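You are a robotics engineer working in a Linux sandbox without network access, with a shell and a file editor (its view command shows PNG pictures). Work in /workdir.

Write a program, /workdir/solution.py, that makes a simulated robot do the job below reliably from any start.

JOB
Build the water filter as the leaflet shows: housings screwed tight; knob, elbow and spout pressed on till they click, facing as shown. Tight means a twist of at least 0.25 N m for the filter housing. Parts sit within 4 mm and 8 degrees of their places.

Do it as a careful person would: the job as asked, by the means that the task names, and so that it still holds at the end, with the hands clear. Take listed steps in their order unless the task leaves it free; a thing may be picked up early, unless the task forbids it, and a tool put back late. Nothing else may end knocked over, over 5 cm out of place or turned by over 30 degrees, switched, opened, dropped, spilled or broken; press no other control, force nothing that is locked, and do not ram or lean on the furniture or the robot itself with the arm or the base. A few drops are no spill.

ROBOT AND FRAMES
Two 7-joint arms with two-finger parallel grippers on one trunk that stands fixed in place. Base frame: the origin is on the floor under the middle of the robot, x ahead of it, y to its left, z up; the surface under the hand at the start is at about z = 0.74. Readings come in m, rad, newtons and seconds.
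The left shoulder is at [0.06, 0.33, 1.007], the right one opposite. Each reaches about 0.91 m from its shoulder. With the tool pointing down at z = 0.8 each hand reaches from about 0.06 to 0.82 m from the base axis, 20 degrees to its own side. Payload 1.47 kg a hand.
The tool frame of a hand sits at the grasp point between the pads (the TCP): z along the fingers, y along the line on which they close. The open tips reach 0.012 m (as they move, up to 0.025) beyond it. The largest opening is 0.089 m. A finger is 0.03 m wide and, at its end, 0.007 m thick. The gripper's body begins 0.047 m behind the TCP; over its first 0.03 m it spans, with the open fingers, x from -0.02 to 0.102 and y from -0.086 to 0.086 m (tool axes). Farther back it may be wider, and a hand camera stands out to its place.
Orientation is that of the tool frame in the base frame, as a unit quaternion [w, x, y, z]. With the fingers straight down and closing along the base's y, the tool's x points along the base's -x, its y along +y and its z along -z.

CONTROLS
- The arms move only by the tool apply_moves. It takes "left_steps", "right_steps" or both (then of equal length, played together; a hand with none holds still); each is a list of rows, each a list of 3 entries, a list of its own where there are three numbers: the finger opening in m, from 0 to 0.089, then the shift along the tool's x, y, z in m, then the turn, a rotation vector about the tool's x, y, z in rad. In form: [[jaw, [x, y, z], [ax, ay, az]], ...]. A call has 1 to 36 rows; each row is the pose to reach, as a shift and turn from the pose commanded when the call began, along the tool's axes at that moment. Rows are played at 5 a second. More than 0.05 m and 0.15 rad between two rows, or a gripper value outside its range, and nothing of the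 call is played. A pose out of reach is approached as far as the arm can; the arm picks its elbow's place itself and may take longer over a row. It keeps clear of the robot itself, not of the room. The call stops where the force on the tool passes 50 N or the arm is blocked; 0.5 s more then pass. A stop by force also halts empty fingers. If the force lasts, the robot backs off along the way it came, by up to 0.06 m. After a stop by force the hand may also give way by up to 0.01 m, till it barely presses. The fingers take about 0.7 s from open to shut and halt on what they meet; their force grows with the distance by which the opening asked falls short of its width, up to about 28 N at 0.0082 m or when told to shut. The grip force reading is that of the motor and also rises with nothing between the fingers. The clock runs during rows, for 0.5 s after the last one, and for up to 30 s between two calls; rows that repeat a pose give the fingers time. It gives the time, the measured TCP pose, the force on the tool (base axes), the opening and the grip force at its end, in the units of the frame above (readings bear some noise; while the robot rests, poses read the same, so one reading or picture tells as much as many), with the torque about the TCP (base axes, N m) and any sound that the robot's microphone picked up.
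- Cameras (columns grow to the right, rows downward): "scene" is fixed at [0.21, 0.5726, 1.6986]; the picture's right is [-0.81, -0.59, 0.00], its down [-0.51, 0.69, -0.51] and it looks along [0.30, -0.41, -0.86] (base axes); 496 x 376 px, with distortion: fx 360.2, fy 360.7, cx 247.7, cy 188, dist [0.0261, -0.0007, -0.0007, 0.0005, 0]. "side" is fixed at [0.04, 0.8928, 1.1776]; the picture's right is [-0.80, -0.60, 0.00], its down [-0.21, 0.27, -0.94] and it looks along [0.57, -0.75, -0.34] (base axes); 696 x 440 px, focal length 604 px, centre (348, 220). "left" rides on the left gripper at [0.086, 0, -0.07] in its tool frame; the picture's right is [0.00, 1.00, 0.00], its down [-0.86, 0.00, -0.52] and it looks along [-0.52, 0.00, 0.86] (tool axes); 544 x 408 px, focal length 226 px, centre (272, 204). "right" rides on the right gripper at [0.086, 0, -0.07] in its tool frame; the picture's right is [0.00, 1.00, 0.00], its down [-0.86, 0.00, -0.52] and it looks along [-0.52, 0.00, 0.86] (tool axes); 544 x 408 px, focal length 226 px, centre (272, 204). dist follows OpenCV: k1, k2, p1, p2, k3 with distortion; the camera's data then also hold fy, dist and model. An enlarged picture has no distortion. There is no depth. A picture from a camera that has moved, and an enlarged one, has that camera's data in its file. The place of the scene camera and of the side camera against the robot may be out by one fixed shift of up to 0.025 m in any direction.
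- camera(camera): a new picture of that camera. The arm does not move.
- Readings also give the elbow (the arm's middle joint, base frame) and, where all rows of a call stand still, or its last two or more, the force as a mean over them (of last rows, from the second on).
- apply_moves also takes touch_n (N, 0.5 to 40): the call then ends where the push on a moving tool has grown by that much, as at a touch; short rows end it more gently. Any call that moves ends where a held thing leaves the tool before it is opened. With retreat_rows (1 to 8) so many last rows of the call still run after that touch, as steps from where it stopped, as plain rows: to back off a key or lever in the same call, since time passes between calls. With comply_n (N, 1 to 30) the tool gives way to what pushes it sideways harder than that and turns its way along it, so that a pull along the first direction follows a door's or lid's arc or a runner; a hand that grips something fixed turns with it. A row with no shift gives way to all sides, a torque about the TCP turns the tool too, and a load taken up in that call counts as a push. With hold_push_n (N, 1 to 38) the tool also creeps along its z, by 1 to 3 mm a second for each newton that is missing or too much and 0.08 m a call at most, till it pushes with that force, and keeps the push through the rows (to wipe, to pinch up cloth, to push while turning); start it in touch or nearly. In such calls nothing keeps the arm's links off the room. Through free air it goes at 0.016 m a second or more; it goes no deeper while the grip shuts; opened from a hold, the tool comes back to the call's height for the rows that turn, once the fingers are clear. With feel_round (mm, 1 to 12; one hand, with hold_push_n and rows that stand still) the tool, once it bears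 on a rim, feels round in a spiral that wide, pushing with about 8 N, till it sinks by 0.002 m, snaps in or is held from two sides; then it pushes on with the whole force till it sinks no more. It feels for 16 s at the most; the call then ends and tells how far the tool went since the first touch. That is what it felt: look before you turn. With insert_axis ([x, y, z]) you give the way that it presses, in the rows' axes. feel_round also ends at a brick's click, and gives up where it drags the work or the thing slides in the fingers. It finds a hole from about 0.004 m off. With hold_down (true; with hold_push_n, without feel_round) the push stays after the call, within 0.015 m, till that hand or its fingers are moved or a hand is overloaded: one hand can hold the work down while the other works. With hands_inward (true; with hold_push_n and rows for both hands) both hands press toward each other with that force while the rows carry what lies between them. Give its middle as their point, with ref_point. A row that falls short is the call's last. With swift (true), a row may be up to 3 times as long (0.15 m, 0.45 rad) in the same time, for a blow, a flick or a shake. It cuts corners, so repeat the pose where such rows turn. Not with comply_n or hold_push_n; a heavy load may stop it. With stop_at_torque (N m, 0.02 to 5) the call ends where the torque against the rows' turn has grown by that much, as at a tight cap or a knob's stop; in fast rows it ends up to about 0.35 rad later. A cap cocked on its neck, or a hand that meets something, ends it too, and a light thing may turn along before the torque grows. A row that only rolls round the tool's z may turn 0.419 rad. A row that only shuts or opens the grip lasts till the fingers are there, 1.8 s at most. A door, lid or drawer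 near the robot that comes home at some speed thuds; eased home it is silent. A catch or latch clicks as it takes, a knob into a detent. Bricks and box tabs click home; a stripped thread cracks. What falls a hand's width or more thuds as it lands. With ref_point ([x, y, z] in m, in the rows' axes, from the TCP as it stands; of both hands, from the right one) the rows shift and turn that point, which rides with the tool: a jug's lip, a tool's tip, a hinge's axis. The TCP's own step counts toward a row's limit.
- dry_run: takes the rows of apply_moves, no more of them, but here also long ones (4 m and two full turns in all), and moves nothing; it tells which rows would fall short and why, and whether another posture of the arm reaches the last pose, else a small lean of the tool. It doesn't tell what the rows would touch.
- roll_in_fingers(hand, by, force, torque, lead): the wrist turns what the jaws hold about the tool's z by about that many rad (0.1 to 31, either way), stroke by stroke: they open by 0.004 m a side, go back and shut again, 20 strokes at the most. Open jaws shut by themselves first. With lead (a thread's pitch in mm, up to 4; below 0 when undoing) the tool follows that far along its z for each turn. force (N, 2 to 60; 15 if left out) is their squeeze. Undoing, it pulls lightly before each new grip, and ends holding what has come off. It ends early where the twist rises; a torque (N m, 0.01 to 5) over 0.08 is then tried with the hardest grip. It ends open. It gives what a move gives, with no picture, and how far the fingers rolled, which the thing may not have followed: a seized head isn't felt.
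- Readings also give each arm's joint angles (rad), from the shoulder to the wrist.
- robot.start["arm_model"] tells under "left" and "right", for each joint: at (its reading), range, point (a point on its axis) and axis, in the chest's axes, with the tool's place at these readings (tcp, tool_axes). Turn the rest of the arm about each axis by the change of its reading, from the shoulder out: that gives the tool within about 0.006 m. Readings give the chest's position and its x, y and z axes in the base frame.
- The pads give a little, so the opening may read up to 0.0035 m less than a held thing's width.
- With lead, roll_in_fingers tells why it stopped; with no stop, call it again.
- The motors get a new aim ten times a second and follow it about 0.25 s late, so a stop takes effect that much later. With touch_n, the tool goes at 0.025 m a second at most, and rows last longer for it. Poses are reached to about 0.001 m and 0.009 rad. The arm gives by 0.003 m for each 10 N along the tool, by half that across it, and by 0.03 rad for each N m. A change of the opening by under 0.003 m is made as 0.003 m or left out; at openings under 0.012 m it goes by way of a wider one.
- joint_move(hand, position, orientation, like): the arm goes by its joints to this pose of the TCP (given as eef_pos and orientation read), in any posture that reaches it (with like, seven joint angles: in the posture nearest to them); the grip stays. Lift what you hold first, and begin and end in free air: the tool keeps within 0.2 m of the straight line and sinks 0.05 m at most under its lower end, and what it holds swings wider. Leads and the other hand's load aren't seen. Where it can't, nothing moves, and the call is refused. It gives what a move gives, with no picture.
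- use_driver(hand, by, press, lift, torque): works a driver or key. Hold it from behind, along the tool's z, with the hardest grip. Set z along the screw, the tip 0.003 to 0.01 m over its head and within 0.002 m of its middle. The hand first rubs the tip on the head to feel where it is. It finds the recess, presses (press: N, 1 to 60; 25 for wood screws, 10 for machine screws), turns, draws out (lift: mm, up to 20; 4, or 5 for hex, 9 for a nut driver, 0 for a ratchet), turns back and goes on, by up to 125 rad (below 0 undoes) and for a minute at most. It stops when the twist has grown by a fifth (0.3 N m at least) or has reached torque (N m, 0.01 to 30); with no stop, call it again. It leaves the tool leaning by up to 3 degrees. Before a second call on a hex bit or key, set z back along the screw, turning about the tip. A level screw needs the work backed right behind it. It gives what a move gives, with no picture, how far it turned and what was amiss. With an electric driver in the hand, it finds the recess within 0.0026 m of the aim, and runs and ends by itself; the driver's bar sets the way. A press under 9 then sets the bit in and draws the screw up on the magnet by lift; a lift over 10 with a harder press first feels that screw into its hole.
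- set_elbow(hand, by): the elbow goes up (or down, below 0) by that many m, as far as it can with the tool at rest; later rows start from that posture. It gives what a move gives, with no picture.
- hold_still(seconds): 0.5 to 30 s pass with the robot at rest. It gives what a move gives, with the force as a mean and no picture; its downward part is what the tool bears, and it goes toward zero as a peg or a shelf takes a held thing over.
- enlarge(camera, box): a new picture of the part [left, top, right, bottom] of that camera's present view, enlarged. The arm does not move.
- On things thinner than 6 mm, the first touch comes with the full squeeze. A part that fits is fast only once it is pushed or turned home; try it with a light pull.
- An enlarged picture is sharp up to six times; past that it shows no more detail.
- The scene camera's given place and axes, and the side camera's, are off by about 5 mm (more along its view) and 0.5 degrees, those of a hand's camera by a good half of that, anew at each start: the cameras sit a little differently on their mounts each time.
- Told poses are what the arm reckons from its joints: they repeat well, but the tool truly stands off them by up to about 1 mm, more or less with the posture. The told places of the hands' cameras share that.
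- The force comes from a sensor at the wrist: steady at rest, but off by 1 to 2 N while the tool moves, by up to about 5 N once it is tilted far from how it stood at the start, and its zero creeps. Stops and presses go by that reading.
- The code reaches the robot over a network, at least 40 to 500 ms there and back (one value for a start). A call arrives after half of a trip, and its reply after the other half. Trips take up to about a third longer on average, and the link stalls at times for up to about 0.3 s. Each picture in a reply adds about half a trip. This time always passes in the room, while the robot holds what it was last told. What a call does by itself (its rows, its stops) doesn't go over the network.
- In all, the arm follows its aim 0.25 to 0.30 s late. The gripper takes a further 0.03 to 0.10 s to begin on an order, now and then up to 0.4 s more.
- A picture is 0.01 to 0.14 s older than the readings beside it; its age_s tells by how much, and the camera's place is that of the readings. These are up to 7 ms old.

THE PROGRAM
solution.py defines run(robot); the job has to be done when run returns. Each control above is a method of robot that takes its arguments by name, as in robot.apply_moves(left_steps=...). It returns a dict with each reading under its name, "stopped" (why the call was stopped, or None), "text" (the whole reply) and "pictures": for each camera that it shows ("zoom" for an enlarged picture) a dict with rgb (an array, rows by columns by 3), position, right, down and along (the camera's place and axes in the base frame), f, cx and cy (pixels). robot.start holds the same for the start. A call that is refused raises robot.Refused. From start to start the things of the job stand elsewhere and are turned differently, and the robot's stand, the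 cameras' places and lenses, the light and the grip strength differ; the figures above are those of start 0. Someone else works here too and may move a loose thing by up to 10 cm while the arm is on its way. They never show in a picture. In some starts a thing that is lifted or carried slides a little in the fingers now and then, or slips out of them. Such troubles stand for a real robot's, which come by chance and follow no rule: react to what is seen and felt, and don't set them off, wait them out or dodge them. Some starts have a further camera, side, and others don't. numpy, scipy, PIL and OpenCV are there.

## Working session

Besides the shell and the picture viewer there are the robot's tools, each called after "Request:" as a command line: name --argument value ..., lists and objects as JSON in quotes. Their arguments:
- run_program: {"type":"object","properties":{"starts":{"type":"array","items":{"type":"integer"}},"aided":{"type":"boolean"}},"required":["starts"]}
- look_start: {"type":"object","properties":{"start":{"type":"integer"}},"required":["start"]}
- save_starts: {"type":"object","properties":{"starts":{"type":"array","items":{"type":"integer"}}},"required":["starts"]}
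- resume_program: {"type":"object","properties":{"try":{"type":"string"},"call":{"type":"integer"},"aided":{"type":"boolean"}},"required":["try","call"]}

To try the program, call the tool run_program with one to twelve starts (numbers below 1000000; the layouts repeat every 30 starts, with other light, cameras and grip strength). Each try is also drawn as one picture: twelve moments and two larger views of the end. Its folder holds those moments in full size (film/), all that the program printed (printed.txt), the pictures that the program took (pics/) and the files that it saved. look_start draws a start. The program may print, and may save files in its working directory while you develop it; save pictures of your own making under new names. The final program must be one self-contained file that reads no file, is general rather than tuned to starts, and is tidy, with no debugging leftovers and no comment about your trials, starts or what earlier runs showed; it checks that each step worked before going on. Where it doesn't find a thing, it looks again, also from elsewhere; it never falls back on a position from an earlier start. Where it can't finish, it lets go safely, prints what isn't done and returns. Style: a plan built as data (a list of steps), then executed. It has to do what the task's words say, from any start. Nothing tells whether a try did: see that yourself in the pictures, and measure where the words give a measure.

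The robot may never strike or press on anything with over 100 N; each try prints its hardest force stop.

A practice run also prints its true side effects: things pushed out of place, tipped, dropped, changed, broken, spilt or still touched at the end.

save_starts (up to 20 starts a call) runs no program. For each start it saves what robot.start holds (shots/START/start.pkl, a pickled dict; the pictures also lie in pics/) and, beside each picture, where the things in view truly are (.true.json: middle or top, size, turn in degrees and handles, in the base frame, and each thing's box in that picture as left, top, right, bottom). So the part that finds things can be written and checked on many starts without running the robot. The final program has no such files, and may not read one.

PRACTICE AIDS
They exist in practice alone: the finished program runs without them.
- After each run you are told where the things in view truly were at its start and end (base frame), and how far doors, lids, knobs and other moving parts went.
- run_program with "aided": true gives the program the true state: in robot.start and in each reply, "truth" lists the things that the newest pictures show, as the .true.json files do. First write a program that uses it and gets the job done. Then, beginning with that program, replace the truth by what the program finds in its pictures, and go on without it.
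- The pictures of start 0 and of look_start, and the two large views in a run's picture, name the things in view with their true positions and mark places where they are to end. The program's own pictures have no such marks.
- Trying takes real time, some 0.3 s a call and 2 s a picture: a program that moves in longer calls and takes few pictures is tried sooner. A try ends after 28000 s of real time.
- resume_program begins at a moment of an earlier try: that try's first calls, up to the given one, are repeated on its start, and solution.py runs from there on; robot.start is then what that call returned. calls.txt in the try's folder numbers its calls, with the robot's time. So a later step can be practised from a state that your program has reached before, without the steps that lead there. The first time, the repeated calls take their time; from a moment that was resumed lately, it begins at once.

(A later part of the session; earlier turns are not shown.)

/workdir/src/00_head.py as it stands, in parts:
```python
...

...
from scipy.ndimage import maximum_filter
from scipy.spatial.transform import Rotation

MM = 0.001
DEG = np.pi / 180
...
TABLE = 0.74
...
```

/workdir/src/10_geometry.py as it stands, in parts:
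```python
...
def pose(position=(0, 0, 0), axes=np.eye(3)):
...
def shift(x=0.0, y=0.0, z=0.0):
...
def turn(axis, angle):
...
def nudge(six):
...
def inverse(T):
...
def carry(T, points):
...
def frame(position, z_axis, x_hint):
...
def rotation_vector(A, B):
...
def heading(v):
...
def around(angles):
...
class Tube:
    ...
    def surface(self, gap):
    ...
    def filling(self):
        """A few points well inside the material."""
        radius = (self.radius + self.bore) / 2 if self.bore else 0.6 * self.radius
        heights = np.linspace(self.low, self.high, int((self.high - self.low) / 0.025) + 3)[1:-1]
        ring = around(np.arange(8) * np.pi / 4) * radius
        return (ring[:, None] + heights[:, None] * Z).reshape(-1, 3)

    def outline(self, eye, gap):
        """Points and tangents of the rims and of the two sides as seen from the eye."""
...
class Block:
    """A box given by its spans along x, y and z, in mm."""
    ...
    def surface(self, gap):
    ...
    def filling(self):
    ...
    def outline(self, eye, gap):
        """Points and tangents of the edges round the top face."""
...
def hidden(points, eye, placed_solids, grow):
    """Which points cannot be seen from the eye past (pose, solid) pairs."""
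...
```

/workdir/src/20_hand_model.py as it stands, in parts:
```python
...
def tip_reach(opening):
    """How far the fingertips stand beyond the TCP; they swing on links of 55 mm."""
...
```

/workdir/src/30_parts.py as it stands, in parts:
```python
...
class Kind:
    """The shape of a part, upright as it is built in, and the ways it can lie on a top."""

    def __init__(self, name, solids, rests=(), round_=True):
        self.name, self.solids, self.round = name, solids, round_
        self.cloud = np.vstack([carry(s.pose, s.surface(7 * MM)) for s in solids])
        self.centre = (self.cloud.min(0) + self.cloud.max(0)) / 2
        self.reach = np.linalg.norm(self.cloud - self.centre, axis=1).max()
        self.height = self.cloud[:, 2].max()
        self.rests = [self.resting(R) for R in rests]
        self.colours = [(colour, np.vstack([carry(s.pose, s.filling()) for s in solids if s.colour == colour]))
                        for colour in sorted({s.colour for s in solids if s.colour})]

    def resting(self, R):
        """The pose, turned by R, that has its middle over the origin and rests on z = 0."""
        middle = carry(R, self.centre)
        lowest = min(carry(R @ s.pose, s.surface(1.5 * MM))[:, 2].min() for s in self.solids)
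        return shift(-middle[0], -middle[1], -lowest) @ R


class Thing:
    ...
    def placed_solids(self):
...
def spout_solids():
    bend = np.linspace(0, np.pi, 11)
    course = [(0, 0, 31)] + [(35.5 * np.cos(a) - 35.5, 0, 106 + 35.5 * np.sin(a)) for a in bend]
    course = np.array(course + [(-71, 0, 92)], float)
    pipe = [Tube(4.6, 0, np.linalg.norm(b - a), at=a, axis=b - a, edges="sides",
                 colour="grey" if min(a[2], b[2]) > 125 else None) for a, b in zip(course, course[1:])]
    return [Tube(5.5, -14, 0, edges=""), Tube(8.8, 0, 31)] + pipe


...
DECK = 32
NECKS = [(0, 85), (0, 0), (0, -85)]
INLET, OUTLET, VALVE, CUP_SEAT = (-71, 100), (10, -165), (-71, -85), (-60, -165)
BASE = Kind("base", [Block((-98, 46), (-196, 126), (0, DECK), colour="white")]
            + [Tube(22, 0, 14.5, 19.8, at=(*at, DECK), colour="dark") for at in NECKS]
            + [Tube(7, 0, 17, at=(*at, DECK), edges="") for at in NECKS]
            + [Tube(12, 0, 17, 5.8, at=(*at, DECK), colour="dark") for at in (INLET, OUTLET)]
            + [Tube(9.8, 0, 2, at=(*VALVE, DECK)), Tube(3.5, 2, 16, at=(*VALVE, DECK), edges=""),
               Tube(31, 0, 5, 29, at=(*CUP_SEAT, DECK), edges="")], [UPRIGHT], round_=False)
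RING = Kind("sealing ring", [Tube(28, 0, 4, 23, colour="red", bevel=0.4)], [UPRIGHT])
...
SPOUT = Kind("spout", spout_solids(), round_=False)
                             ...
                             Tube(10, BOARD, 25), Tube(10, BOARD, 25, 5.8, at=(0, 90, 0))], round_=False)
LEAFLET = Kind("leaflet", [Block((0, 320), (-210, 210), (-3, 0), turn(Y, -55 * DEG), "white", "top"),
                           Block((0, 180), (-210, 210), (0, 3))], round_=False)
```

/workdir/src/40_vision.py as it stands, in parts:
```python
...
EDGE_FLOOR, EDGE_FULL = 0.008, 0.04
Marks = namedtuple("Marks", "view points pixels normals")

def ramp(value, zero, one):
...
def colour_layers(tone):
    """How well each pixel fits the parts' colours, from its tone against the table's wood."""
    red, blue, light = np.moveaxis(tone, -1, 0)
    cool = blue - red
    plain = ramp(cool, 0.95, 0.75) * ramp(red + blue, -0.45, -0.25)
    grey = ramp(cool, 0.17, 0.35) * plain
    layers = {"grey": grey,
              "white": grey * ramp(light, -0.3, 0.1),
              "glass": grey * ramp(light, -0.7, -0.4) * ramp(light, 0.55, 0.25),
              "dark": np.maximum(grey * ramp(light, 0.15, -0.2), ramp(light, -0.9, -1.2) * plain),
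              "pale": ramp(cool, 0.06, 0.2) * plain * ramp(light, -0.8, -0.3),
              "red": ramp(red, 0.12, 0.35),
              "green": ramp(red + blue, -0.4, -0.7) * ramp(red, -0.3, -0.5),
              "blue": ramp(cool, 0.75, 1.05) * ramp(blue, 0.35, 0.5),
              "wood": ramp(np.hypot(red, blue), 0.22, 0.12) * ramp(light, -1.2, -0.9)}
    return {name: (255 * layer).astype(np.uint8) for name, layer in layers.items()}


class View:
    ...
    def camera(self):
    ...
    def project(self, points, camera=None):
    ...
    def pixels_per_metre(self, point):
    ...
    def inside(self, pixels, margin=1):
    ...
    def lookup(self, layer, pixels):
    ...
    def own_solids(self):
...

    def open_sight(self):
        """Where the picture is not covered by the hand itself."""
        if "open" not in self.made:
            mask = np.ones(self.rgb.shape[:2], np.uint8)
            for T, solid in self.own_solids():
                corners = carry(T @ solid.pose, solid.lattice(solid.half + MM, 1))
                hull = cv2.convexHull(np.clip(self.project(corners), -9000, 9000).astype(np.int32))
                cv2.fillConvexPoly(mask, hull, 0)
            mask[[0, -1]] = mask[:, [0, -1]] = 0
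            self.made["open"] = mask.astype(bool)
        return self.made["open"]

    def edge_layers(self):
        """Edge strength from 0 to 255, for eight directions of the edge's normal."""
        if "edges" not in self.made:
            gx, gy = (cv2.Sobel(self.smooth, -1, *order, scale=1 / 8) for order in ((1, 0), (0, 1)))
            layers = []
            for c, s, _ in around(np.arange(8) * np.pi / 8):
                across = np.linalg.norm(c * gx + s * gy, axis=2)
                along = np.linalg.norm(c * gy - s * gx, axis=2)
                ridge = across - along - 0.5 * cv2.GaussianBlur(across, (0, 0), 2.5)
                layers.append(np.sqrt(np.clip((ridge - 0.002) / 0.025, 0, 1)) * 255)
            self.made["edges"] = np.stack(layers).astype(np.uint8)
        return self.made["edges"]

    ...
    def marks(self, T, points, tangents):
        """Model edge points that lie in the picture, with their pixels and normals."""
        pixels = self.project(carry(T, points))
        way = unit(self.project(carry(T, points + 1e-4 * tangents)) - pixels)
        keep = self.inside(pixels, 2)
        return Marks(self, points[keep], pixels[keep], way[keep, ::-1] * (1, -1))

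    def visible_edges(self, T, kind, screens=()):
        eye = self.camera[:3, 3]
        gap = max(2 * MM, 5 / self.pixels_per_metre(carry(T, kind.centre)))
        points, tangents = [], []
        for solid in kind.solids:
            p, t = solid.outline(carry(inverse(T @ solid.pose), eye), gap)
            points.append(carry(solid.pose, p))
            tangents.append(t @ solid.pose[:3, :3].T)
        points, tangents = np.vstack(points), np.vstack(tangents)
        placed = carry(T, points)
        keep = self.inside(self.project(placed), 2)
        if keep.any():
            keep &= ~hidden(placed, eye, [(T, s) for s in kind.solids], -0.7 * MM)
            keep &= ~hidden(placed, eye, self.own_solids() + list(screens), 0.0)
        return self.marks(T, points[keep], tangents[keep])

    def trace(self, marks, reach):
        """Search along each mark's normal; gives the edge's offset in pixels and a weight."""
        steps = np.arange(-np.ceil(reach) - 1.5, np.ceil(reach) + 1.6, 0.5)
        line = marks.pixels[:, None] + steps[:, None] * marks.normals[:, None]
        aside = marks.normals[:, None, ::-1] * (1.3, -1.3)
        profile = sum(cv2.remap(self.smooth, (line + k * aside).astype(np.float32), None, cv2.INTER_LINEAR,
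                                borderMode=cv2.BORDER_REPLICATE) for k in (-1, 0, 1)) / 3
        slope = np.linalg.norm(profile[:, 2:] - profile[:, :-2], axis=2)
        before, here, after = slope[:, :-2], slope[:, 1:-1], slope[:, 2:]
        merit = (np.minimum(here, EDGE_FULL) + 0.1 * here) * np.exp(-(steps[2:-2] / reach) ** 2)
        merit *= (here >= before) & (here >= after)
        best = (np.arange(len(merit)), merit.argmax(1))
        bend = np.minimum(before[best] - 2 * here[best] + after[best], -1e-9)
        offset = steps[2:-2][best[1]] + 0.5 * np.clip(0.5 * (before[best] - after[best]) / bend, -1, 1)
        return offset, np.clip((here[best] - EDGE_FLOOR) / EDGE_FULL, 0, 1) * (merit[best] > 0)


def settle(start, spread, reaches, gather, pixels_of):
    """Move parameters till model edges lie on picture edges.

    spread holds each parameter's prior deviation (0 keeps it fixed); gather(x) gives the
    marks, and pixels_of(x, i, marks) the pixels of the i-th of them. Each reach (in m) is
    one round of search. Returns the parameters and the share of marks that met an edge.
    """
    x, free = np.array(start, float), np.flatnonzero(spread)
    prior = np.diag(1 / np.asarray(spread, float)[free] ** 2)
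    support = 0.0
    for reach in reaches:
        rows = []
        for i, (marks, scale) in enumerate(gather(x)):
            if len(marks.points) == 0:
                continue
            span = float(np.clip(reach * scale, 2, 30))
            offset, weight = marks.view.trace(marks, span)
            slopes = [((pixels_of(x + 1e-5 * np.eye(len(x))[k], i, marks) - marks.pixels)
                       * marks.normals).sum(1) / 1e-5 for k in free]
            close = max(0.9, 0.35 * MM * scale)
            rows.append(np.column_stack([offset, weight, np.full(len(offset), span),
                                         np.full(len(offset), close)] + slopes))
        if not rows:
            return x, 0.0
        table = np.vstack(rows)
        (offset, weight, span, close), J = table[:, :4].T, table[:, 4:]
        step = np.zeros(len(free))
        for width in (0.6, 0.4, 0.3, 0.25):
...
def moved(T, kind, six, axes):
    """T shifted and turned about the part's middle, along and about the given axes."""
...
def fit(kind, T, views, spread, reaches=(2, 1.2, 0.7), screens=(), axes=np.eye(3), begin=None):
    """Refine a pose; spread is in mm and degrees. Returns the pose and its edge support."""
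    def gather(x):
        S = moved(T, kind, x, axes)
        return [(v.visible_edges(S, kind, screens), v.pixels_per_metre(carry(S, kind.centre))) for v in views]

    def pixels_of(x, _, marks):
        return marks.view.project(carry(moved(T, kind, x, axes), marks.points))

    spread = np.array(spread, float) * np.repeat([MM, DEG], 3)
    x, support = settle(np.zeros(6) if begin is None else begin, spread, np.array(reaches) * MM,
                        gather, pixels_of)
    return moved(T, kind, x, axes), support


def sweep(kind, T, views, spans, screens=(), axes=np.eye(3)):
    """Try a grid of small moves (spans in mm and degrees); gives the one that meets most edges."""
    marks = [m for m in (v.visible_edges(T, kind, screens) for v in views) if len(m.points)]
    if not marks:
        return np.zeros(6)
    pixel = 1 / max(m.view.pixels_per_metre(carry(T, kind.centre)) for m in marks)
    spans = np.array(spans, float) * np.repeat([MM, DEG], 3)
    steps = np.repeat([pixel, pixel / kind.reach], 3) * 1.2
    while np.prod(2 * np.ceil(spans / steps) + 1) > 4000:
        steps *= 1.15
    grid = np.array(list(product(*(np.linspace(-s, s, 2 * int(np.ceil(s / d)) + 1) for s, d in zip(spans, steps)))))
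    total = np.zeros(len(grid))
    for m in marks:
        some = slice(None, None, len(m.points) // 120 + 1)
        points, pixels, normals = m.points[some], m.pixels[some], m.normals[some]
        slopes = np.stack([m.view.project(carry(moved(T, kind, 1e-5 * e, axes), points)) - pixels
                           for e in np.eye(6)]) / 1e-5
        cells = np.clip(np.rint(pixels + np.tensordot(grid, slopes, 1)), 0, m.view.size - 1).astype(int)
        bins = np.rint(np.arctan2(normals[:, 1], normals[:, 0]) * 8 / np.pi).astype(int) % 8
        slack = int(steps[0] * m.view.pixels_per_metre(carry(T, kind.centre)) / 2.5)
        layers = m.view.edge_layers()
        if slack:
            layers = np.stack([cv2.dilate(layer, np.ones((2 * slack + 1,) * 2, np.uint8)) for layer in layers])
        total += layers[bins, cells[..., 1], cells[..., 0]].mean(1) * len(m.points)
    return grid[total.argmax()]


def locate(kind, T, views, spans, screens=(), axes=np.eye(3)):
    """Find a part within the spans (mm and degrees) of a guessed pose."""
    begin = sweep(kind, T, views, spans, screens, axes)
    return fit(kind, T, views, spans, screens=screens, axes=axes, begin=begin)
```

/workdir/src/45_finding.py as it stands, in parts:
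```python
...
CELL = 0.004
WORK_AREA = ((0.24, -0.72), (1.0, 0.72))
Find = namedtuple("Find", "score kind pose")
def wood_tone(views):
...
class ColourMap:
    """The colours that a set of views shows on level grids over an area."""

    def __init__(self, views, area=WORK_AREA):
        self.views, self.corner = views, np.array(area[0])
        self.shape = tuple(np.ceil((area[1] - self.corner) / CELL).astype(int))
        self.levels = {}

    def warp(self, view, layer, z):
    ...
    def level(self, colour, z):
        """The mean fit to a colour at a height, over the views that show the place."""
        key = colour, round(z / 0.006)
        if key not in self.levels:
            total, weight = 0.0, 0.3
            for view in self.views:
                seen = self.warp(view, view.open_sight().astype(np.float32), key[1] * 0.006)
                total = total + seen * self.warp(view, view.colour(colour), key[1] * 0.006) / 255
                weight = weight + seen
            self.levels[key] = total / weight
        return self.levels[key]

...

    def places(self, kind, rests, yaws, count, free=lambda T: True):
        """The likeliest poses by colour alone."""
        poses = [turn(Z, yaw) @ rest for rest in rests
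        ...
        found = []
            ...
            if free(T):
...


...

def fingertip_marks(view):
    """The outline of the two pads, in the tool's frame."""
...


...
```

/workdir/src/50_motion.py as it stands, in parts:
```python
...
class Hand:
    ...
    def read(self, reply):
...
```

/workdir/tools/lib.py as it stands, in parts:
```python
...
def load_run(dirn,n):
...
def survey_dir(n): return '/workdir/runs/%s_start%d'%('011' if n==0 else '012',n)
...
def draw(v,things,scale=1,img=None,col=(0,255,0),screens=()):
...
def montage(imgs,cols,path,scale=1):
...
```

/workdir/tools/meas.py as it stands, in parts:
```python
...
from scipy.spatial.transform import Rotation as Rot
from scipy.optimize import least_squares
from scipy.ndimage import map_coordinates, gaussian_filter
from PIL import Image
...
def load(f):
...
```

View /tmp/m.png

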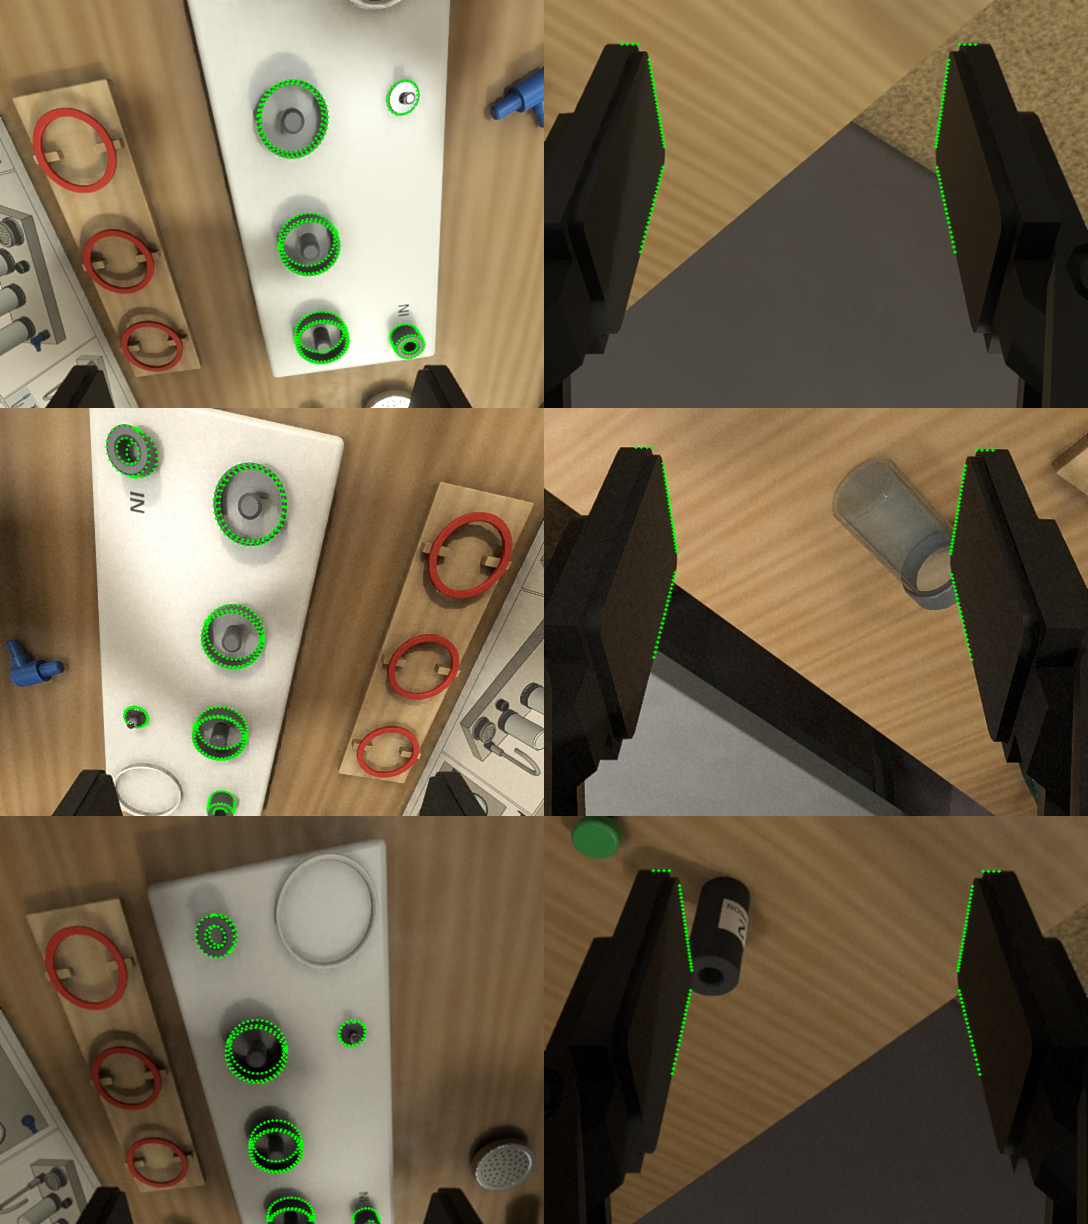

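```bash
cd /workdir; python3 - <<'E'
s=open('src/45_finding.py').read()
s=s[:s.index("def fingertip_marks")]+'''def pad_outline(opening):
    """Points and tangents along the edges of the two pads, in the tool's frame."""
    tip, points, tangents = tip_reach(opening) - 0.8 * MM, [], []
    for y in (-opening / 2, opening / 2):
        for start, way, length in (((-14.7 * MM, y, tip - 3 * MM), -Z, 20),
                                   ((-12 * MM, y, tip), X, 24),
                                   ((14.7 * MM, y + np.sign(y) * 1.5 * MM, tip), np.sign(y) * Y, 4)):
            points.append(np.array(start) + np.arange(length)[:, None] * MM * way)
            tangents.append(np.tile(way, (length, 1)))
    return np.vstack(points), np.vstack(tangents)


def calibrate(hand, base, base_views, pad_view):
    """Find how the camera truly sits on the hand, from pictures of the base and of the pads.

    The unknowns are the camera's offset (6), the base's offset (6) and the pads' gap (1).
    """
    spread = np.array([3, 3, 6, 0, 0, 0, 5, 5, 1, 0, 0, 0, 0.01]) * MM
    spread[[3, 4, 5, 9, 10, 11, 12]] = 0.5 * DEG, 0.5 * DEG, 0.5 * DEG, 0.1 * DEG, 0.1 * DEG, 2 * DEG, 0.01
    hand.lens_error = np.eye(4)
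    corners = np.array([(*at, DECK + 8) for at in NECKS + [INLET, OUTLET]]) * MM
    sighted = [v.project(carry(locate(BASE, base, [v], (12, 12, 6, 0, 0, 1.5))[0], corners)) for v in base_views]

    def placed(x, i):
        if i < len(base_views):
            return moved(base, BASE, x[6:12], np.eye(3))
        return pad_view.tool @ np.diag([1, 1 + x[12], 1, 1])

    def pixels(x, i, view, points):
        return view.project(carry(placed(x, i), points), view.told @ nudge(x[:6]))

    def gather(x):
        hand.lens_error = nudge(x[:6])
        marks = [v.visible_edges(placed(x, 0), BASE) for v in base_views]
        return marks + [pad_view.marks(placed(x, len(marks)), *pad_outline(pad_view.opening))]

    def misfit(x):
        return np.concatenate([(pixels(x, i, v, corners) - sighted[i]).ravel()
                               for i, v in enumerate(base_views)] + [x / spread])

    rough = least_squares(misfit, np.zeros(13), x_scale=spread, loss="soft_l1").x
    x, support = settle(rough, spread, (2, 1.5, 1, 0.7, 0.6), gather, lambda x, i, m: pixels(x, i, m.view, m.points))
    hand.lens_error = nudge(x[:6])
    return placed(x, 0), support
'''
open('src/45_finding.py','w').write(s)
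s=open('src/00_head.py').read()
s=s.replace("from scipy.spatial","from scipy.optimize import least_squares\nfrom scipy.spatial")
open('src/00_head.py','w').write(s)
s=open('src/40_vision.py').read()
s=s.replace('"view points pixels normals"','"view scale points pixels normals"')
s=s.replace("return Marks(self, points[keep], pixels[keep], way[keep, ::-1] * (1, -1))","""scale = self.pixels_per_metre(carry(T, points[keep].mean(0))) if keep.any() else 0.0
        return Marks(self, scale, points[keep], pixels[keep], way[keep, ::-1] * (1, -1))""")
s=s.replace("for i, (marks, scale) in enumerate(gather(x)):","for i, marks in enumerate(gather(x)):")
s=s.replace("reach * scale, 2, 30","reach * MM * marks.scale, 2, 30").replace("0.35 * MM * scale","0.35 * MM * marks.scale").replace("Each reach (in m) is","Each reach (in mm) is")
s=s.replace("""        S = moved(T, kind, x, axes)
        return [(v.visible_edges(S, kind, screens), v.pixels_per_metre(carry(S, kind.centre))) for v in views]
""","""        return [v.visible_edges(moved(T, kind, x, axes), kind, screens) for v in views]
""")
s=s.replace("""spread, np.array(reaches) * MM,
                        gather, pixels_of)""","spread, reaches, gather, pixels_of)")
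s=s.replace("pixel = 1 / max(m.view.pixels_per_metre(carry(T, kind.centre)) for m in marks)","pixel = 1 / max(m.scale for m in marks)")
s=s.replace("m.view.pixels_per_metre(carry(T, kind.centre)) / 2.5","m.scale / 2.5")
open('src/40_vision.py','w').write(s)
E
cat > /tmp/a.py <<'E'
exec(open('/workdir/tools/lib.py').read())
im=[]; out={}
for n in range(12):
    H,V=load_run(survey_dir(n),n)
    for k,s in ((0,'left'),(8,'right')): H[s].wood=wood_tone(V[k:k+4])
    W=V[:4]+V[8:12]
    P=ColourMap(W).places(BASE,[shift(z=TABLE)@BASE.rests[0]],np.arange(-20,21,5)*DEG,1)
    T,sup=locate(BASE,P[0],W,(10,10,0,0,0,4))
    for k,s in ((0,'left'),(8,'right')):
        t=time.time(); B,sup=calibrate(H[s],T,V[k+4:k+7],V[k+7]); L=H[s].lens_error
        f=lambda L:np.r_[L[:3,3]*1000,rotation_vector(np.eye(4),L)*1000].round(1)
        print(n,s[0],B[:3,3],(rotation_vector(np.eye(4),B)/DEG).round(2),round(sup,2),f(L),round(time.time()-t,1))
        out[n,s]=(L,B,H[s].wood)
pickle.dump(out,open('/workdir/exp/calib.pkl','wb'))
E
python3 /tmp/a.py && echo ok
```

```text
0 l [0.5901 0.0833 0.7396] [ 0.02  0.09 -0.03] 0.68 [ 2.1  1.5 -5.9  0.   0.8 -1.4] 0.7
0 r [0.5901 0.0848 0.7402] [-0.01  0.02  0.06] 0.79 [-1.7 -0.6  1.9  0.2  3.7 -1.6] 0.7
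1 l [ 0.59   -0.0161  0.7393] [-0.03  0.05  0.02] 0.69 [ 2.9  0.6  1.5  0.4  2.2 -0.4] 0.6
1 r [ 0.5909 -0.0159  0.7397] [-0.02  0.    0.1 ] 0.72 [ 0.2  1.6  2.2  2.4 -0.3 -7.4] 0.7
2 l [0.6398 0.1838 0.7399] [-0.04  0.06 -0.3 ] 0.69 [-1.6 -0.3  1.3  2.5  2.6  4.1] 0.7
2 r [0.6395 0.1839 0.7405] [-0.04  0.    0.  ] 0.71 [ 1.2 -1.3  1.1 -5.9 -2.5 -0.6] 0.6
3 l [0.5893 0.085  0.7399] [ 0.07  0.08 -0.14] 0.72 [-1.9 -3.2 -5.3 -0.3  0.2  6. ] 0.7
3 r [0.5898 0.085  0.7392] [ 0.11  0.06 -0.06] 0.73 [ 2.5 -0.5 -1.7  1.8  1.9 -2.2] 0.6
4 l [0.5899 0.0358 0.7398] [0.04 0.05 0.03] 0.76 [-1.4  3.3  3.  -1.3  1.3 -0.3] 0.7
4 r [0.5895 0.0343 0.739 ] [-0.04  0.05  0.03] 0.75 [-1.4 -3.  -1.5  4.9  4.1  2.1] 0.9
5 l [0.5894 0.135  0.739 ] [ 0.02  0.07 -0.09] 0.66 [ 1.4 -3.1  2.9 -2.1  3.9 -3.8] 0.8
5 r [0.5899 0.1345 0.7381] [-0.07  0.05  0.45] 0.69 [-0.6 -0.6  4.8 -3.2  3.3 -7. ] 0.8
6 l [ 0.5893 -0.0142  0.7395] [0.04 0.08 0.21] 0.68 [-1.1 -3.  -0.4 -1.3 -1.3 -5.5] 0.7
6 r [ 0.5893 -0.0153  0.7392] [ 0.04  0.04 -0.02] 0.72 [-1.  -2.1  1.6  3.4 -1.1  1.5] 0.7
7 l [0.5913 0.0832 0.7402] [-0.03  0.06 -0.18] 0.7 [-1.9 -1.4 -1.5  3.4 -0.4 -1.7] 0.7
7 r [0.5904 0.0841 0.7399] [-0.08  0.05  0.02] 0.71 [-4.9  0.2 -3.4 -1.9 -0.1 -1.2] 0.7
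8 l [0.5907 0.0854 0.7397] [0.   0.06 0.09] 0.73 [-0.9  0.5 -0.   6.7  3.7  1.8] 0.7
8 r [0.5897 0.0851 0.7397] [-0.01  0.03  0.07] 0.74 [-0.2 -3.   2.4  3.3 -2.5 -5.2] 0.7
9 l [0.5905 0.1851 0.7399] [ 0.04  0.04 -0.16] 0.74 [-0.5 -1.  -0.2  2.   0.6  4.7] 0.8
9 r [0.5908 0.185  0.7389] [0.02 0.03 0.04] 0.76 [-2.4 -2.3 -2.6  1.   1.1 -7.8] 0.8
10 l [ 0.5893 -0.0158  0.74  ] [0.   0.04 0.02] 0.72 [ 1.1  0.7 -1.1  5.1 -2.7  1.3] 0.7
10 r [ 0.5906 -0.0146  0.7405] [ 0.08  0.03 -0.02] 0.73 [-1.2 -1.7  0.   4.7  1.   8.8] 0.7
11 l [0.5904 0.1345 0.7401] [ 0.06  0.06 -0.01] 0.73 [-1.4  0.8 -3.   0.4  1.2 -1.7] 0.7
11 r [0.5904 0.1348 0.7397] [0.03 0.04 0.11] 0.75 [ 1.6 -0.4  2.4 -3.7 -3.8 -4.9] 0.7
ok
```

```bash
cd /workdir; python3 - <<'E'
s=open('src/40_vision.py').read()
old=s[s.index("    def visible_edges"):s.index("    def trace")]
new='''    def shows(self, points, screens=()):
        """Which of the points lie in the picture, hidden neither by the hand nor by the screens."""
        pixels = self.project(points)
        seen = self.inside(pixels, 2)
        if np.linalg.norm(points - self.tool[:3, 3], axis=1).min() < 0.06:
            screens = self.own_solids() + list(screens)
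        else:
            seen &= self.lookup(self.open_sight(), pixels)
        return seen & ~hidden(points, self.camera[:3, 3], screens, 0.0) if seen.any() else seen

    def may_show(self, kind, T):
        middle = carry(T, kind.centre)
        return self.inside(self.project(middle), -kind.reach * self.pixels_per_metre(middle))

    def visible_edges(self, T, kind, screens=()):
        eye = self.camera[:3, 3]
        gap = max(2 * MM, 5 / self.pixels_per_metre(carry(T, kind.centre)))
        points, tangents = [], []
        for solid in kind.solids:
            p, t = solid.outline(carry(inverse(T @ solid.pose), eye), gap)
            points.append(carry(solid.pose, p))
            tangents.append(t @ solid.pose[:3, :3].T)
        points, tangents = np.vstack(points), np.vstack(tangents)
        keep = self.shows(carry(T, points), screens)
        keep &= ~hidden(carry(T, points), eye, [(T, s) for s in kind.solids], -0.7 * MM)
        return self.marks(T, points[keep], tangents[keep])

'''
s=s.replace(old,new)
s=s.replace('''    marks = [m for m in (v.visible_edges(T, kind, screens) for v in views) if len(m.points)]
    if not marks:
        return np.zeros(6)
''','''    marks = [m for m in (v.visible_edges(T, kind, screens) for v in views) if len(m.points)]
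    if not marks:
        return np.zeros(6), 0.0
''')
s=s.replace("    return grid[total.argmax()]\n","    return grid[total.argmax()], total.max() / 255 / sum(len(m.points) for m in marks)\n")
s=s.replace("gives the one that meets most edges.","gives the best, and how it meets edges.")
s=s.replace("begin = sweep(kind, T, views, spans, screens, axes)\n","begin = sweep(kind, T, views, spans, screens, axes)[0]\n")
open('src/40_vision.py','w').write(s)

s=open('src/45_finding.py').read()
old=s[s.index("    def places"):s.index("def pad_outline")]
new='''    def places(self, kind, rests, yaws):
        """The likeliest places by colour alone, best first, each with the poses worth trying there."""
        groups = [[turn(Z, yaw) @ rest for yaw in ([0] if kind.round and abs(rest[2, 2]) > 0.99 else yaws)]
                  for rest in rests]
        matches = [np.stack([self.match(kind, T) for T in group]) for group in groups]
        best = cv2.GaussianBlur(np.concatenate(matches).max(0), (0, 0), 0.8)
        cells = np.argwhere((best == maximum_filter(best, 5)) & (best > 0.2))
        for i, j in sorted(cells, key=lambda cell: -best[cell[0], cell[1]]):
            poses = []
            for group, match in zip(groups, matches):
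                near = match[:, max(i - 2, 0):i + 3, max(j - 2, 0):j + 3]
                by_yaw = near.max((1, 2))
                peaks = np.flatnonzero(by_yaw >= maximum_filter(by_yaw, 3, mode="wrap"))
                for k in sorted(peaks, key=lambda k: -by_yaw[k])[:3]:
                    cell = np.array(np.unravel_index(near[k].argmax(), near[k].shape)) + np.maximum((i - 2, j - 2), 0)
                    if by_yaw[k] > 0.75 * best[i, j]:
                        poses.append(shift(*(self.corner + CELL * cell)) @ group[k])
            yield poses


def colour_fit(kind, T, views, screens=()):
    """How well the pictures show the part's colours where T puts it."""
    shares = []
    for colour, points in kind.colours:
        placed = carry(T, points)
        values = np.concatenate([v.lookup(v.colour(colour), v.project(placed)[v.shows(placed, screens)])
                                 for v in views] + [[]])
        if len(values):
            shares.append(values.mean() / 255)
    return float(np.mean(shares)) if shares else 0.0


def examine(kind, poses, views, screens=()):
    """Fit the best of some rough poses to the pictures, and score it by edges and colour."""
    views = [v for v in views if v.may_show(kind, poses[0])]
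    tries = []
    for T in poses:
        spans = (8, 8, 0, 0, 0, 0 if kind.round and abs(T[2, 2]) > 0.99 else 10)
        begin, edges = sweep(kind, T, views, spans, screens)
        colour = colour_fit(kind, moved(T, kind, begin, np.eye(3)), views, screens)
        tries.append((edges * np.sqrt(colour), T, spans, begin))
    _, T, spans, begin = max(tries, key=lambda one: one[0])
    T, support = fit(kind, T, views, spans, screens=screens, begin=begin)
    return Find(support * np.sqrt(colour_fit(kind, T, views, screens)), kind, T)


'''
s=s.replace(old,new)
open('src/45_finding.py','w').write(s)
E
cat > /tmp/a.py <<'E'
exec(open('/workdir/tools/lib.py').read())
cal=pickle.load(open('/workdir/exp/calib.pkl','rb'))
im=[]
for n in range(12):
    H,V=load_run(survey_dir(n),n)
    for s in H: H[s].lens_error,B,H[s].wood=cal[n,s]
    W=V[:4]+V[8:12]; M=ColourMap(W); out=[]
    for kind,rests,yaws,cnt in [(RING,[shift(z=0.76)],[0],4),(LEAFLET,[shift(z=TABLE)],np.arange(-30,31,6)*DEG,3),(SPOUT,[shift(z=0.765)],np.arange(-45,46,15)*DEG,4)]:
        t=time.time(); F=[examine(kind,P,W) for _,P in zip(range(cnt),M.places(kind,rests,yaws))]
        print(n,kind.name,[(round(float(f.score),2),f.pose[:2,3].round(3).tolist(),round(heading(f.pose[:3,0])/DEG)) for f in F],round(time.time()-t,1))
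        if kind!=RING and F: out.append((kind,max(F,key=lambda f:f.score).pose))
    im.append(draw(V[8],out))
montage(im,4,'/tmp/m.png',0.8)
E
python3 /tmp/a.py && echo ok
```

```text
0 sealing ring [(0.71, [0.71, 0.023], 0), (0.64, [0.717, 0.108], 0), (0.76, [0.705, -0.059], 0), (0.18, [0.74, 0.064], 0)] 1.3
0 leaflet [(0.14, [0.519, 0.002], 10), (0.12, [0.516, 0.098], -9), (0.15, [0.511, 0.058], -5)] 0.5
0 spout [(0.28, [0.818, 0.221], 16), (0.27, [0.615, -0.595], 2), (0.43, [0.739, -0.008], -5), (0.31, [0.761, 0.11], -29)] 0.5
1 sealing ring [(0.7, [0.743, 0.065], 0), (0.72, [0.742, -0.106], 0), (0.71, [0.743, -0.021], 0), (0.2, [0.749, -0.056], 0)] 1.1
1 leaflet [(0.14, [0.519, -0.005], -9), (0.12, [0.517, -0.036], -8), (0.13, [0.513, -0.082], 9)] 0.7
1 spout [(0.35, [0.721, -0.025], -26), (0.37, [0.802, -0.252], -55), (0.31, [0.754, 0.1], -48), (0.33, [0.773, 0.168], -1)] 0.4
2 sealing ring [(0.72, [0.76, 0.092], 0), (0.69, [0.757, 0.176], 0), (0.68, [0.755, 0.261], 0), (0.17, [0.784, 0.134], 0)] 0.9
2 leaflet [(0.24, [0.538, 0.139], -1), (0.19, [0.546, 0.129], 3), (0.24, [0.539, 0.154], -1)] 0.5
2 spout [(0.25, [0.655, -0.526], 11), (0.22, [0.65, -0.551], -11), (0.26, [0.625, -0.533], -7), (0.21, [0.648, -0.544], -3)] 0.9
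3 sealing ring [(0.77, [0.707, 0.132], 0), (0.76, [0.71, 0.047], 0), (0.67, [0.713, -0.038], 0), (0.22, [0.736, 0.003], 0)] 1.2
3 leaflet [(0.21, [0.498, 0.082], 0), (0.2, [0.498, 0.047], 0), (0.14, [0.499, 0.134], -1)] 0.5
3 spout [(0.27, [0.812, 0.249], 21), (0.3, [0.809, 0.224], -16), (0.34, [0.796, 0.203], -34), (0.39, [0.712, -0.012], -41)] 0.4
4 sealing ring [(0.78, [0.699, -0.137], 0), (0.65, [0.699, -0.052], 0), (0.6, [0.699, 0.036], 0), (0.12, [0.717, -0.015], 0)] 1.0
4 leaflet [(0.11, [0.513, 0.009], 10), (0.11, [0.516, -0.039], 10), (0.19, [0.496, -0.032], -2)] 0.6
4 spout [(0.3, [0.701, -0.003], -11), (0.31, [0.8, 0.242], 44), (0.32, [0.69, 0.049], 48), (0.2, [0.564, 0.121], -41)] 0.4
5 sealing ring [(0.65, [0.704, 0.158], 0), (0.59, [0.708, 0.074], 0), (0.63, [0.7, 0.243], 0), (0.11, [0.713, 0.123], 0)] 0.9
5 leaflet [(0.17, [0.492, 0.141], 1), (0.14, [0.49, 0.101], 4), (0.13, [0.511, 0.15], -6)] 0.6
5 spout [(0.19, [0.631, -0.569], -40), (0.32, [0.807, 0.224], 23), (0.31, [0.821, 0.323], 53), (0.33, [0.817, 0.258], 38)] 0.6
6 sealing ring [(0.6, [0.707, -0.138], 0), (0.52, [0.719, 0.035], 0), (0.49, [0.714, -0.053], 0), (0.14, [0.72, -0.088], 0)] 1.0
6 leaflet [(0.14, [0.517, -0.003], -5), (0.16, [0.508, -0.085], 8), (0.18, [0.499, -0.093], 0)] 0.6
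6 spout [(0.35, [0.711, -0.023], 10), (0.37, [0.717, 0.004], 22), (0.37, [0.717, 0.004], 22), (0.35, [0.717, -0.007], 24)] 0.4
7 sealing ring [(0.73, [0.703, 0.095], 0), (0.69, [0.701, 0.009], 0), (0.81, [0.699, -0.075], 0), (0.11, [0.711, 0.06], 0)] 1.1
7 leaflet [(0.11, [0.519, 0.092], -14), (0.09, [0.504, 0.047], -1), (0.18, [0.5, 0.068], 0)] 0.7
7 spout [(0.29, [0.804, 0.294], 15), (0.31, [0.801, 0.223], -40), (0.31, [0.801, 0.223], -40), (0.24, [0.818, 0.277], 7)] 0.5
8 sealing ring [(0.66, [0.718, -0.029], 0), (0.67, [0.72, 0.057], 0), (0.73, [0.723, 0.141], 0), (0.2, [0.701, 0.096], 0)] 1.2
8 leaflet [(0.14, [0.515, 0.006], 8), (0.12, [0.522, 0.05], -17), (0.11, [0.524, 0.095], -15)] 0.7
8 spout [(0.39, [0.744, 0.013], -5), (0.21, [0.615, -0.595], -3), (0.28, [0.814, 0.253], 48), (0.35, [0.705, 0.004], -6)] 0.4
9 sealing ring [(0.74, [0.72, 0.104], 0), (0.77, [0.721, 0.189], 0), (0.79, [0.721, 0.274], 0), (0.27, [0.889, -0.704], 0)] 1.1
9 leaflet [(0.19, [0.499, 0.145], 0), (0.13, [0.524, 0.173], -10), (0.17, [0.522, 0.115], -2)] 0.6
9 spout [(0.24, [0.634, -0.508], 46), (0.16, [0.635, -0.561], -27), (0.19, [0.655, -0.54], 7), (0.14, [0.65, -0.564], -24)] 0.6
10 sealing ring [(0.69, [0.705, 0.045], 0), (0.68, [0.71, -0.04], 0), (0.77, [0.714, -0.126], 0), (0.26, [0.713, -0.005], 0)] 1.2
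10 leaflet [(0.15, [0.509, -0.002], -7), (0.13, [0.508, -0.064], 5), (0.13, [0.512, -0.04], 9)] 0.5
10 spout [(0.34, [0.719, -0.002], -23), (0.32, [0.71, 0.006], 27), (0.36, [0.71, -0.017], -39), (0.33, [0.721, -0.011], -6)] 0.5
11 sealing ring [(0.73, [0.719, 0.064], 0), (0.75, [0.735, -0.02], 0), (0.76, [0.703, 0.147], 0), (0.21, [0.72, 0.1], 0)] 1.1
11 leaflet [(0.12, [0.518, 0.143], -10), (0.16, [0.511, 0.049], 6), (0.16, [0.5, 0.096], -1)] 0.6
11 spout [(0.14, [0.557, 0.241], 49), (0.2, [0.624, -0.567], -31), (0.3, [0.831, 0.292], -2), (0.36, [0.815, 0.259], -40)] 0.6
ok
```

```bash
cd /workdir; python3 - <<'E'
s=open('src/30_parts.py').read()
s=s.replace('''    """The shape of a part, upright as it is built in, and the ways it can lie on a top."""

    def __init__(self, name, solids, rests=(), round_=True):''','''    """The shape of a part, upright as it is built in, and the ways it can lie on a top.

    Hints are shapes that only tell which colour is to be seen there.
    """

    def __init__(self, name, solids, rests=(), round_=True, hints=()):''')
s=s.replace('''        self.colours = [(colour, np.vstack([carry(s.pose, s.filling()) for s in solids if s.colour == colour]))
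                        for colour in sorted({s.colour for s in solids if s.colour})]
''','''        tinted = [s for s in (*solids, *hints) if s.colour]
        self.colours = [(colour, np.vstack([carry(s.pose, s.filling()) for s in tinted if s.colour == colour]))
                        for colour in sorted({s.colour for s in tinted})]
''')
s=s.replace('''edges="sides",
                 colour="grey" if min(a[2], b[2]) > 125 else None) for a, b''','''edges="sides", colour="busy")
            for a, b''')
s=s[:s.index("LEAFLET = ")]+'''IN_STAND = shift(z=25 * MM)
SLOPE = turn(Y, -55 * DEG)
LEAFLET = Kind("leaflet", [Block((0, 320), (-210, 210), (-3, 0), SLOPE, edges="top"),
                           Block((0, 180), (-210, 210), (0, 3))], round_=False,
               hints=[Block((5, 90), (-230, 230), (-1, 0), SLOPE, "grey"),
                      Block((-16, -6), (-210, 210), (0, 1), colour="wood")]
               + [Block((0, 90), (side * 218, side * 230), (-1, 0), SLOPE, "wood") for side in (-1, 1)])
'''
open('src/30_parts.py','w').write(s)
s=open('src/10_geometry.py').read()
s=s.replace('''        ring = around(np.arange(8) * np.pi / 4) * radius
''','''        ring = around(np.linspace(0, 2 * np.pi, 8 if radius > 4 * MM else 2, endpoint=False)) * radius
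''')
open('src/10_geometry.py','w').write(s)
s=open('src/40_vision.py').read()
s=s.replace('''    layers = {"grey": grey,''','''    slope = np.hypot(*np.gradient(light))
    layers = {"grey": grey,
              "busy": ramp(cv2.GaussianBlur(slope, (0, 0), 1.5), 0.03, 0.09),''')
old=s[s.index("    def open_sight"):s.index("    def edge_layers")]
s=s.replace(old,'''    def past(self, screens, margin):
        """Where the picture is not covered by (pose, solid) pairs, with a margin in pixels."""
        mask = np.ones(self.rgb.shape[:2], np.uint8)
        for T, solid in screens:
            points = carry(T @ solid.pose, solid.surface(0.01))
            points = points[carry(inverse(self.camera), points)[:, 2] > 0.01]
            if len(points):
                cv2.fillConvexPoly(mask, cv2.convexHull(self.project(points).astype(np.int32)), 0)
        mask[[0, -1]] = mask[:, [0, -1]] = 0
        return cv2.erode(mask, np.ones((2 * margin + 1,) * 2, np.uint8)).astype(bool)

    def open_sight(self):
        if "open" not in self.made:
            self.made["open"] = self.past(self.own_solids(), 3)
        return self.made["open"]

''')
open('src/40_vision.py','w').write(s)
s=open('src/45_finding.py').read()
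s=s.replace('''    def __init__(self, views, area=WORK_AREA):
        self.views, self.corner = views, np.array(area[0])
''','''    def __init__(self, views, area=WORK_AREA, screens=()):
        self.sights = [(v, (v.open_sight() & v.past(screens, 2)).astype(np.float32)) for v in views]
        self.corner = np.array(area[0])
''')
s=s.replace('''            for view in self.views:
                seen = self.warp(view, view.open_sight().astype(np.float32), key[1] * 0.006)
''','''            for view, sight in self.sights:
                seen = self.warp(view, sight, key[1] * 0.006)
''')
open('src/45_finding.py','w').write(s)
E
cat > /tmp/a.py <<'E'
exec(open('/workdir/tools/lib.py').read())
cal=pickle.load(open('/workdir/exp/calib.pkl','rb'))
im=[]
for n in range(12):
    H,V=load_run(survey_dir(n),n)
    for s in H: H[s].lens_error,B,H[s].wood=cal[n,s]
    W=V[:4]+V[8:12];  out=[]; scr=Thing(BASE,B).placed_solids()
    for kind,rests,yaws,cnt in [(LEAFLET,[shift(z=TABLE)],np.arange(-30,31,3)*DEG,3),(SPOUT,[shift(z=0.765)],np.arange(-45,46,15)*DEG,4)]:
        t=time.time();M=ColourMap(W,screens=scr); F=[examine(kind,P,W,scr) for _,P in zip(range(cnt),M.places(kind,rests,yaws))]
        print(n,kind.name,[(round(float(f.score),2),f.pose[:2,3].round(3).tolist(),round(heading(f.pose[:3,0])/DEG)) for f in F],round(time.time()-t,1))
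        if kind!=RING and F: out.append((kind,max(F,key=lambda f:f.score).pose)); scr+=Thing(*out[-1]).placed_solids()
    im.append(draw(V[8],out))
montage(im,4,'/tmp/m.png',0.8)
E
python3 /tmp/a.py && echo ok
```

```text
0 leaflet [(0.62, [0.782, 0.015], 2), (0.17, [0.749, 0.081], -25), (0.24, [0.762, 0.05], -9)] 1.7
0 spout [(0.63, [0.625, -0.267], 5), (0.27, [0.607, -0.104], 26), (0.29, [0.647, -0.099], -43), (0.24, [0.63, -0.063], -52)] 0.8
1 leaflet [(0.49, [0.796, -0.052], 0), (0.28, [0.77, -0.099], 17), (0.49, [0.781, -0.05], -1)] 1.6
1 spout [(0.67, [0.623, -0.372], 12), (0.2, [0.403, -0.659], -33), (0.24, [0.685, -0.123], 29), (0.27, [0.716, -0.149], 21)] 0.6
2 leaflet [(0.44, [0.808, 0.166], -4), (0.52, [0.832, 0.163], 0), (0.24, [0.793, 0.23], 15)] 1.2
2 spout [(0.64, [0.694, -0.183], 7), (0.2, [0.687, 0.18], -16), (0.16, [0.645, 0.253], -39), (0.23, [0.696, 0.237], 45)] 1.1
3 leaflet [(0.48, [0.78, 0.051], 3), (0.25, [0.776, 0.096], 4), (0.32, [0.776, 0.112], 4)] 1.4
3 spout [(0.65, [0.623, -0.269], 11), (0.12, [0.616, 0.183], 49), (0.24, [0.626, 0.06], -39), (0.11, [0.614, 0.157], -5)] 0.8
4 leaflet [(0.55, [0.793, 0.043], -3), (0.25, [0.767, 0.121], -22), (0.19, [0.778, 0.071], 5)] 1.6
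4 spout [(0.61, [0.619, -0.338], 1), (0.25, [0.623, -0.011], 49), (0.21, [0.66, -0.169], -31), (0.21, [0.625, -0.058], 24)] 0.6
5 leaflet [(0.64, [0.783, 0.151], -5), (0.59, [0.78, 0.152], -3), (0.49, [0.791, 0.257], -5)] 1.4
5 spout [(0.57, [0.657, -0.235], 0), (0.14, [0.612, 0.13], -36), (0.16, [0.651, 0.232], 44), (0.14, [0.608, 0.208], 56)] 1.3
6 leaflet [(0.56, [0.792, -0.054], -3), (0.27, [0.773, -0.092], 6), (0.17, [0.759, -0.058], 0)] 1.4
6 spout [(0.59, [0.645, -0.364], -10), (0.15, [0.63, -0.153], -14), (0.23, [0.628, -0.066], 25), (0.15, [0.612, -0.192], -56)] 0.7
7 leaflet [(0.5, [0.783, 0.101], 4), (0.41, [0.768, 0.098], 4), (0.29, [0.781, 0.134], 4)] 1.2
7 spout [(0.59, [0.651, -0.299], -2), (0.16, [0.618, 0.157], 52), (0.21, [0.605, 0.087], 50), (0.16, [0.615, 0.034], -51)] 0.8
8 leaflet [(0.54, [0.796, 0.052], 1), (0.22, [0.775, 0.126], -27), (0.42, [0.759, 0.058], -3)] 1.4
8 spout [(0.66, [0.659, -0.261], 10), (0.19, [0.627, -0.111], 4), (0.24, [0.626, -0.113], -55), (0.14, [0.627, 0.069], -28)] 0.6
9 leaflet [(0.59, [0.795, 0.152], 0), (0.34, [0.77, 0.164], -10), (0.43, [0.794, 0.22], 0)] 1.1
9 spout [(0.73, [0.66, -0.185], 0), (0.37, [0.405, -0.491], 48), (0.25, [0.435, -0.487], 20), (0.61, [0.843, -0.519], -40)] 0.7
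10 leaflet [(0.52, [0.797, -0.038], -1), (0.35, [0.754, -0.039], 3), (0.32, [0.781, -0.104], -1)] 1.4
10 spout [(0.66, [0.664, -0.37], -2), (0.32, [0.628, 0.012], 50), (0.26, [0.648, 0.033], 50), (0.29, [0.63, -0.003], -47)] 0.7
11 leaflet [(0.59, [0.799, 0.12], -1), (0.36, [0.8, 0.162], -1), (0.23, [0.783, 0.195], -5)] 1.5
11 spout [(0.68, [0.712, -0.239], -2), (0.18, [0.648, 0.142], -54), (0.12, [0.608, 0.157], -26), (0.28, [0.655, 0.107], 53)] 0.9
ok
```

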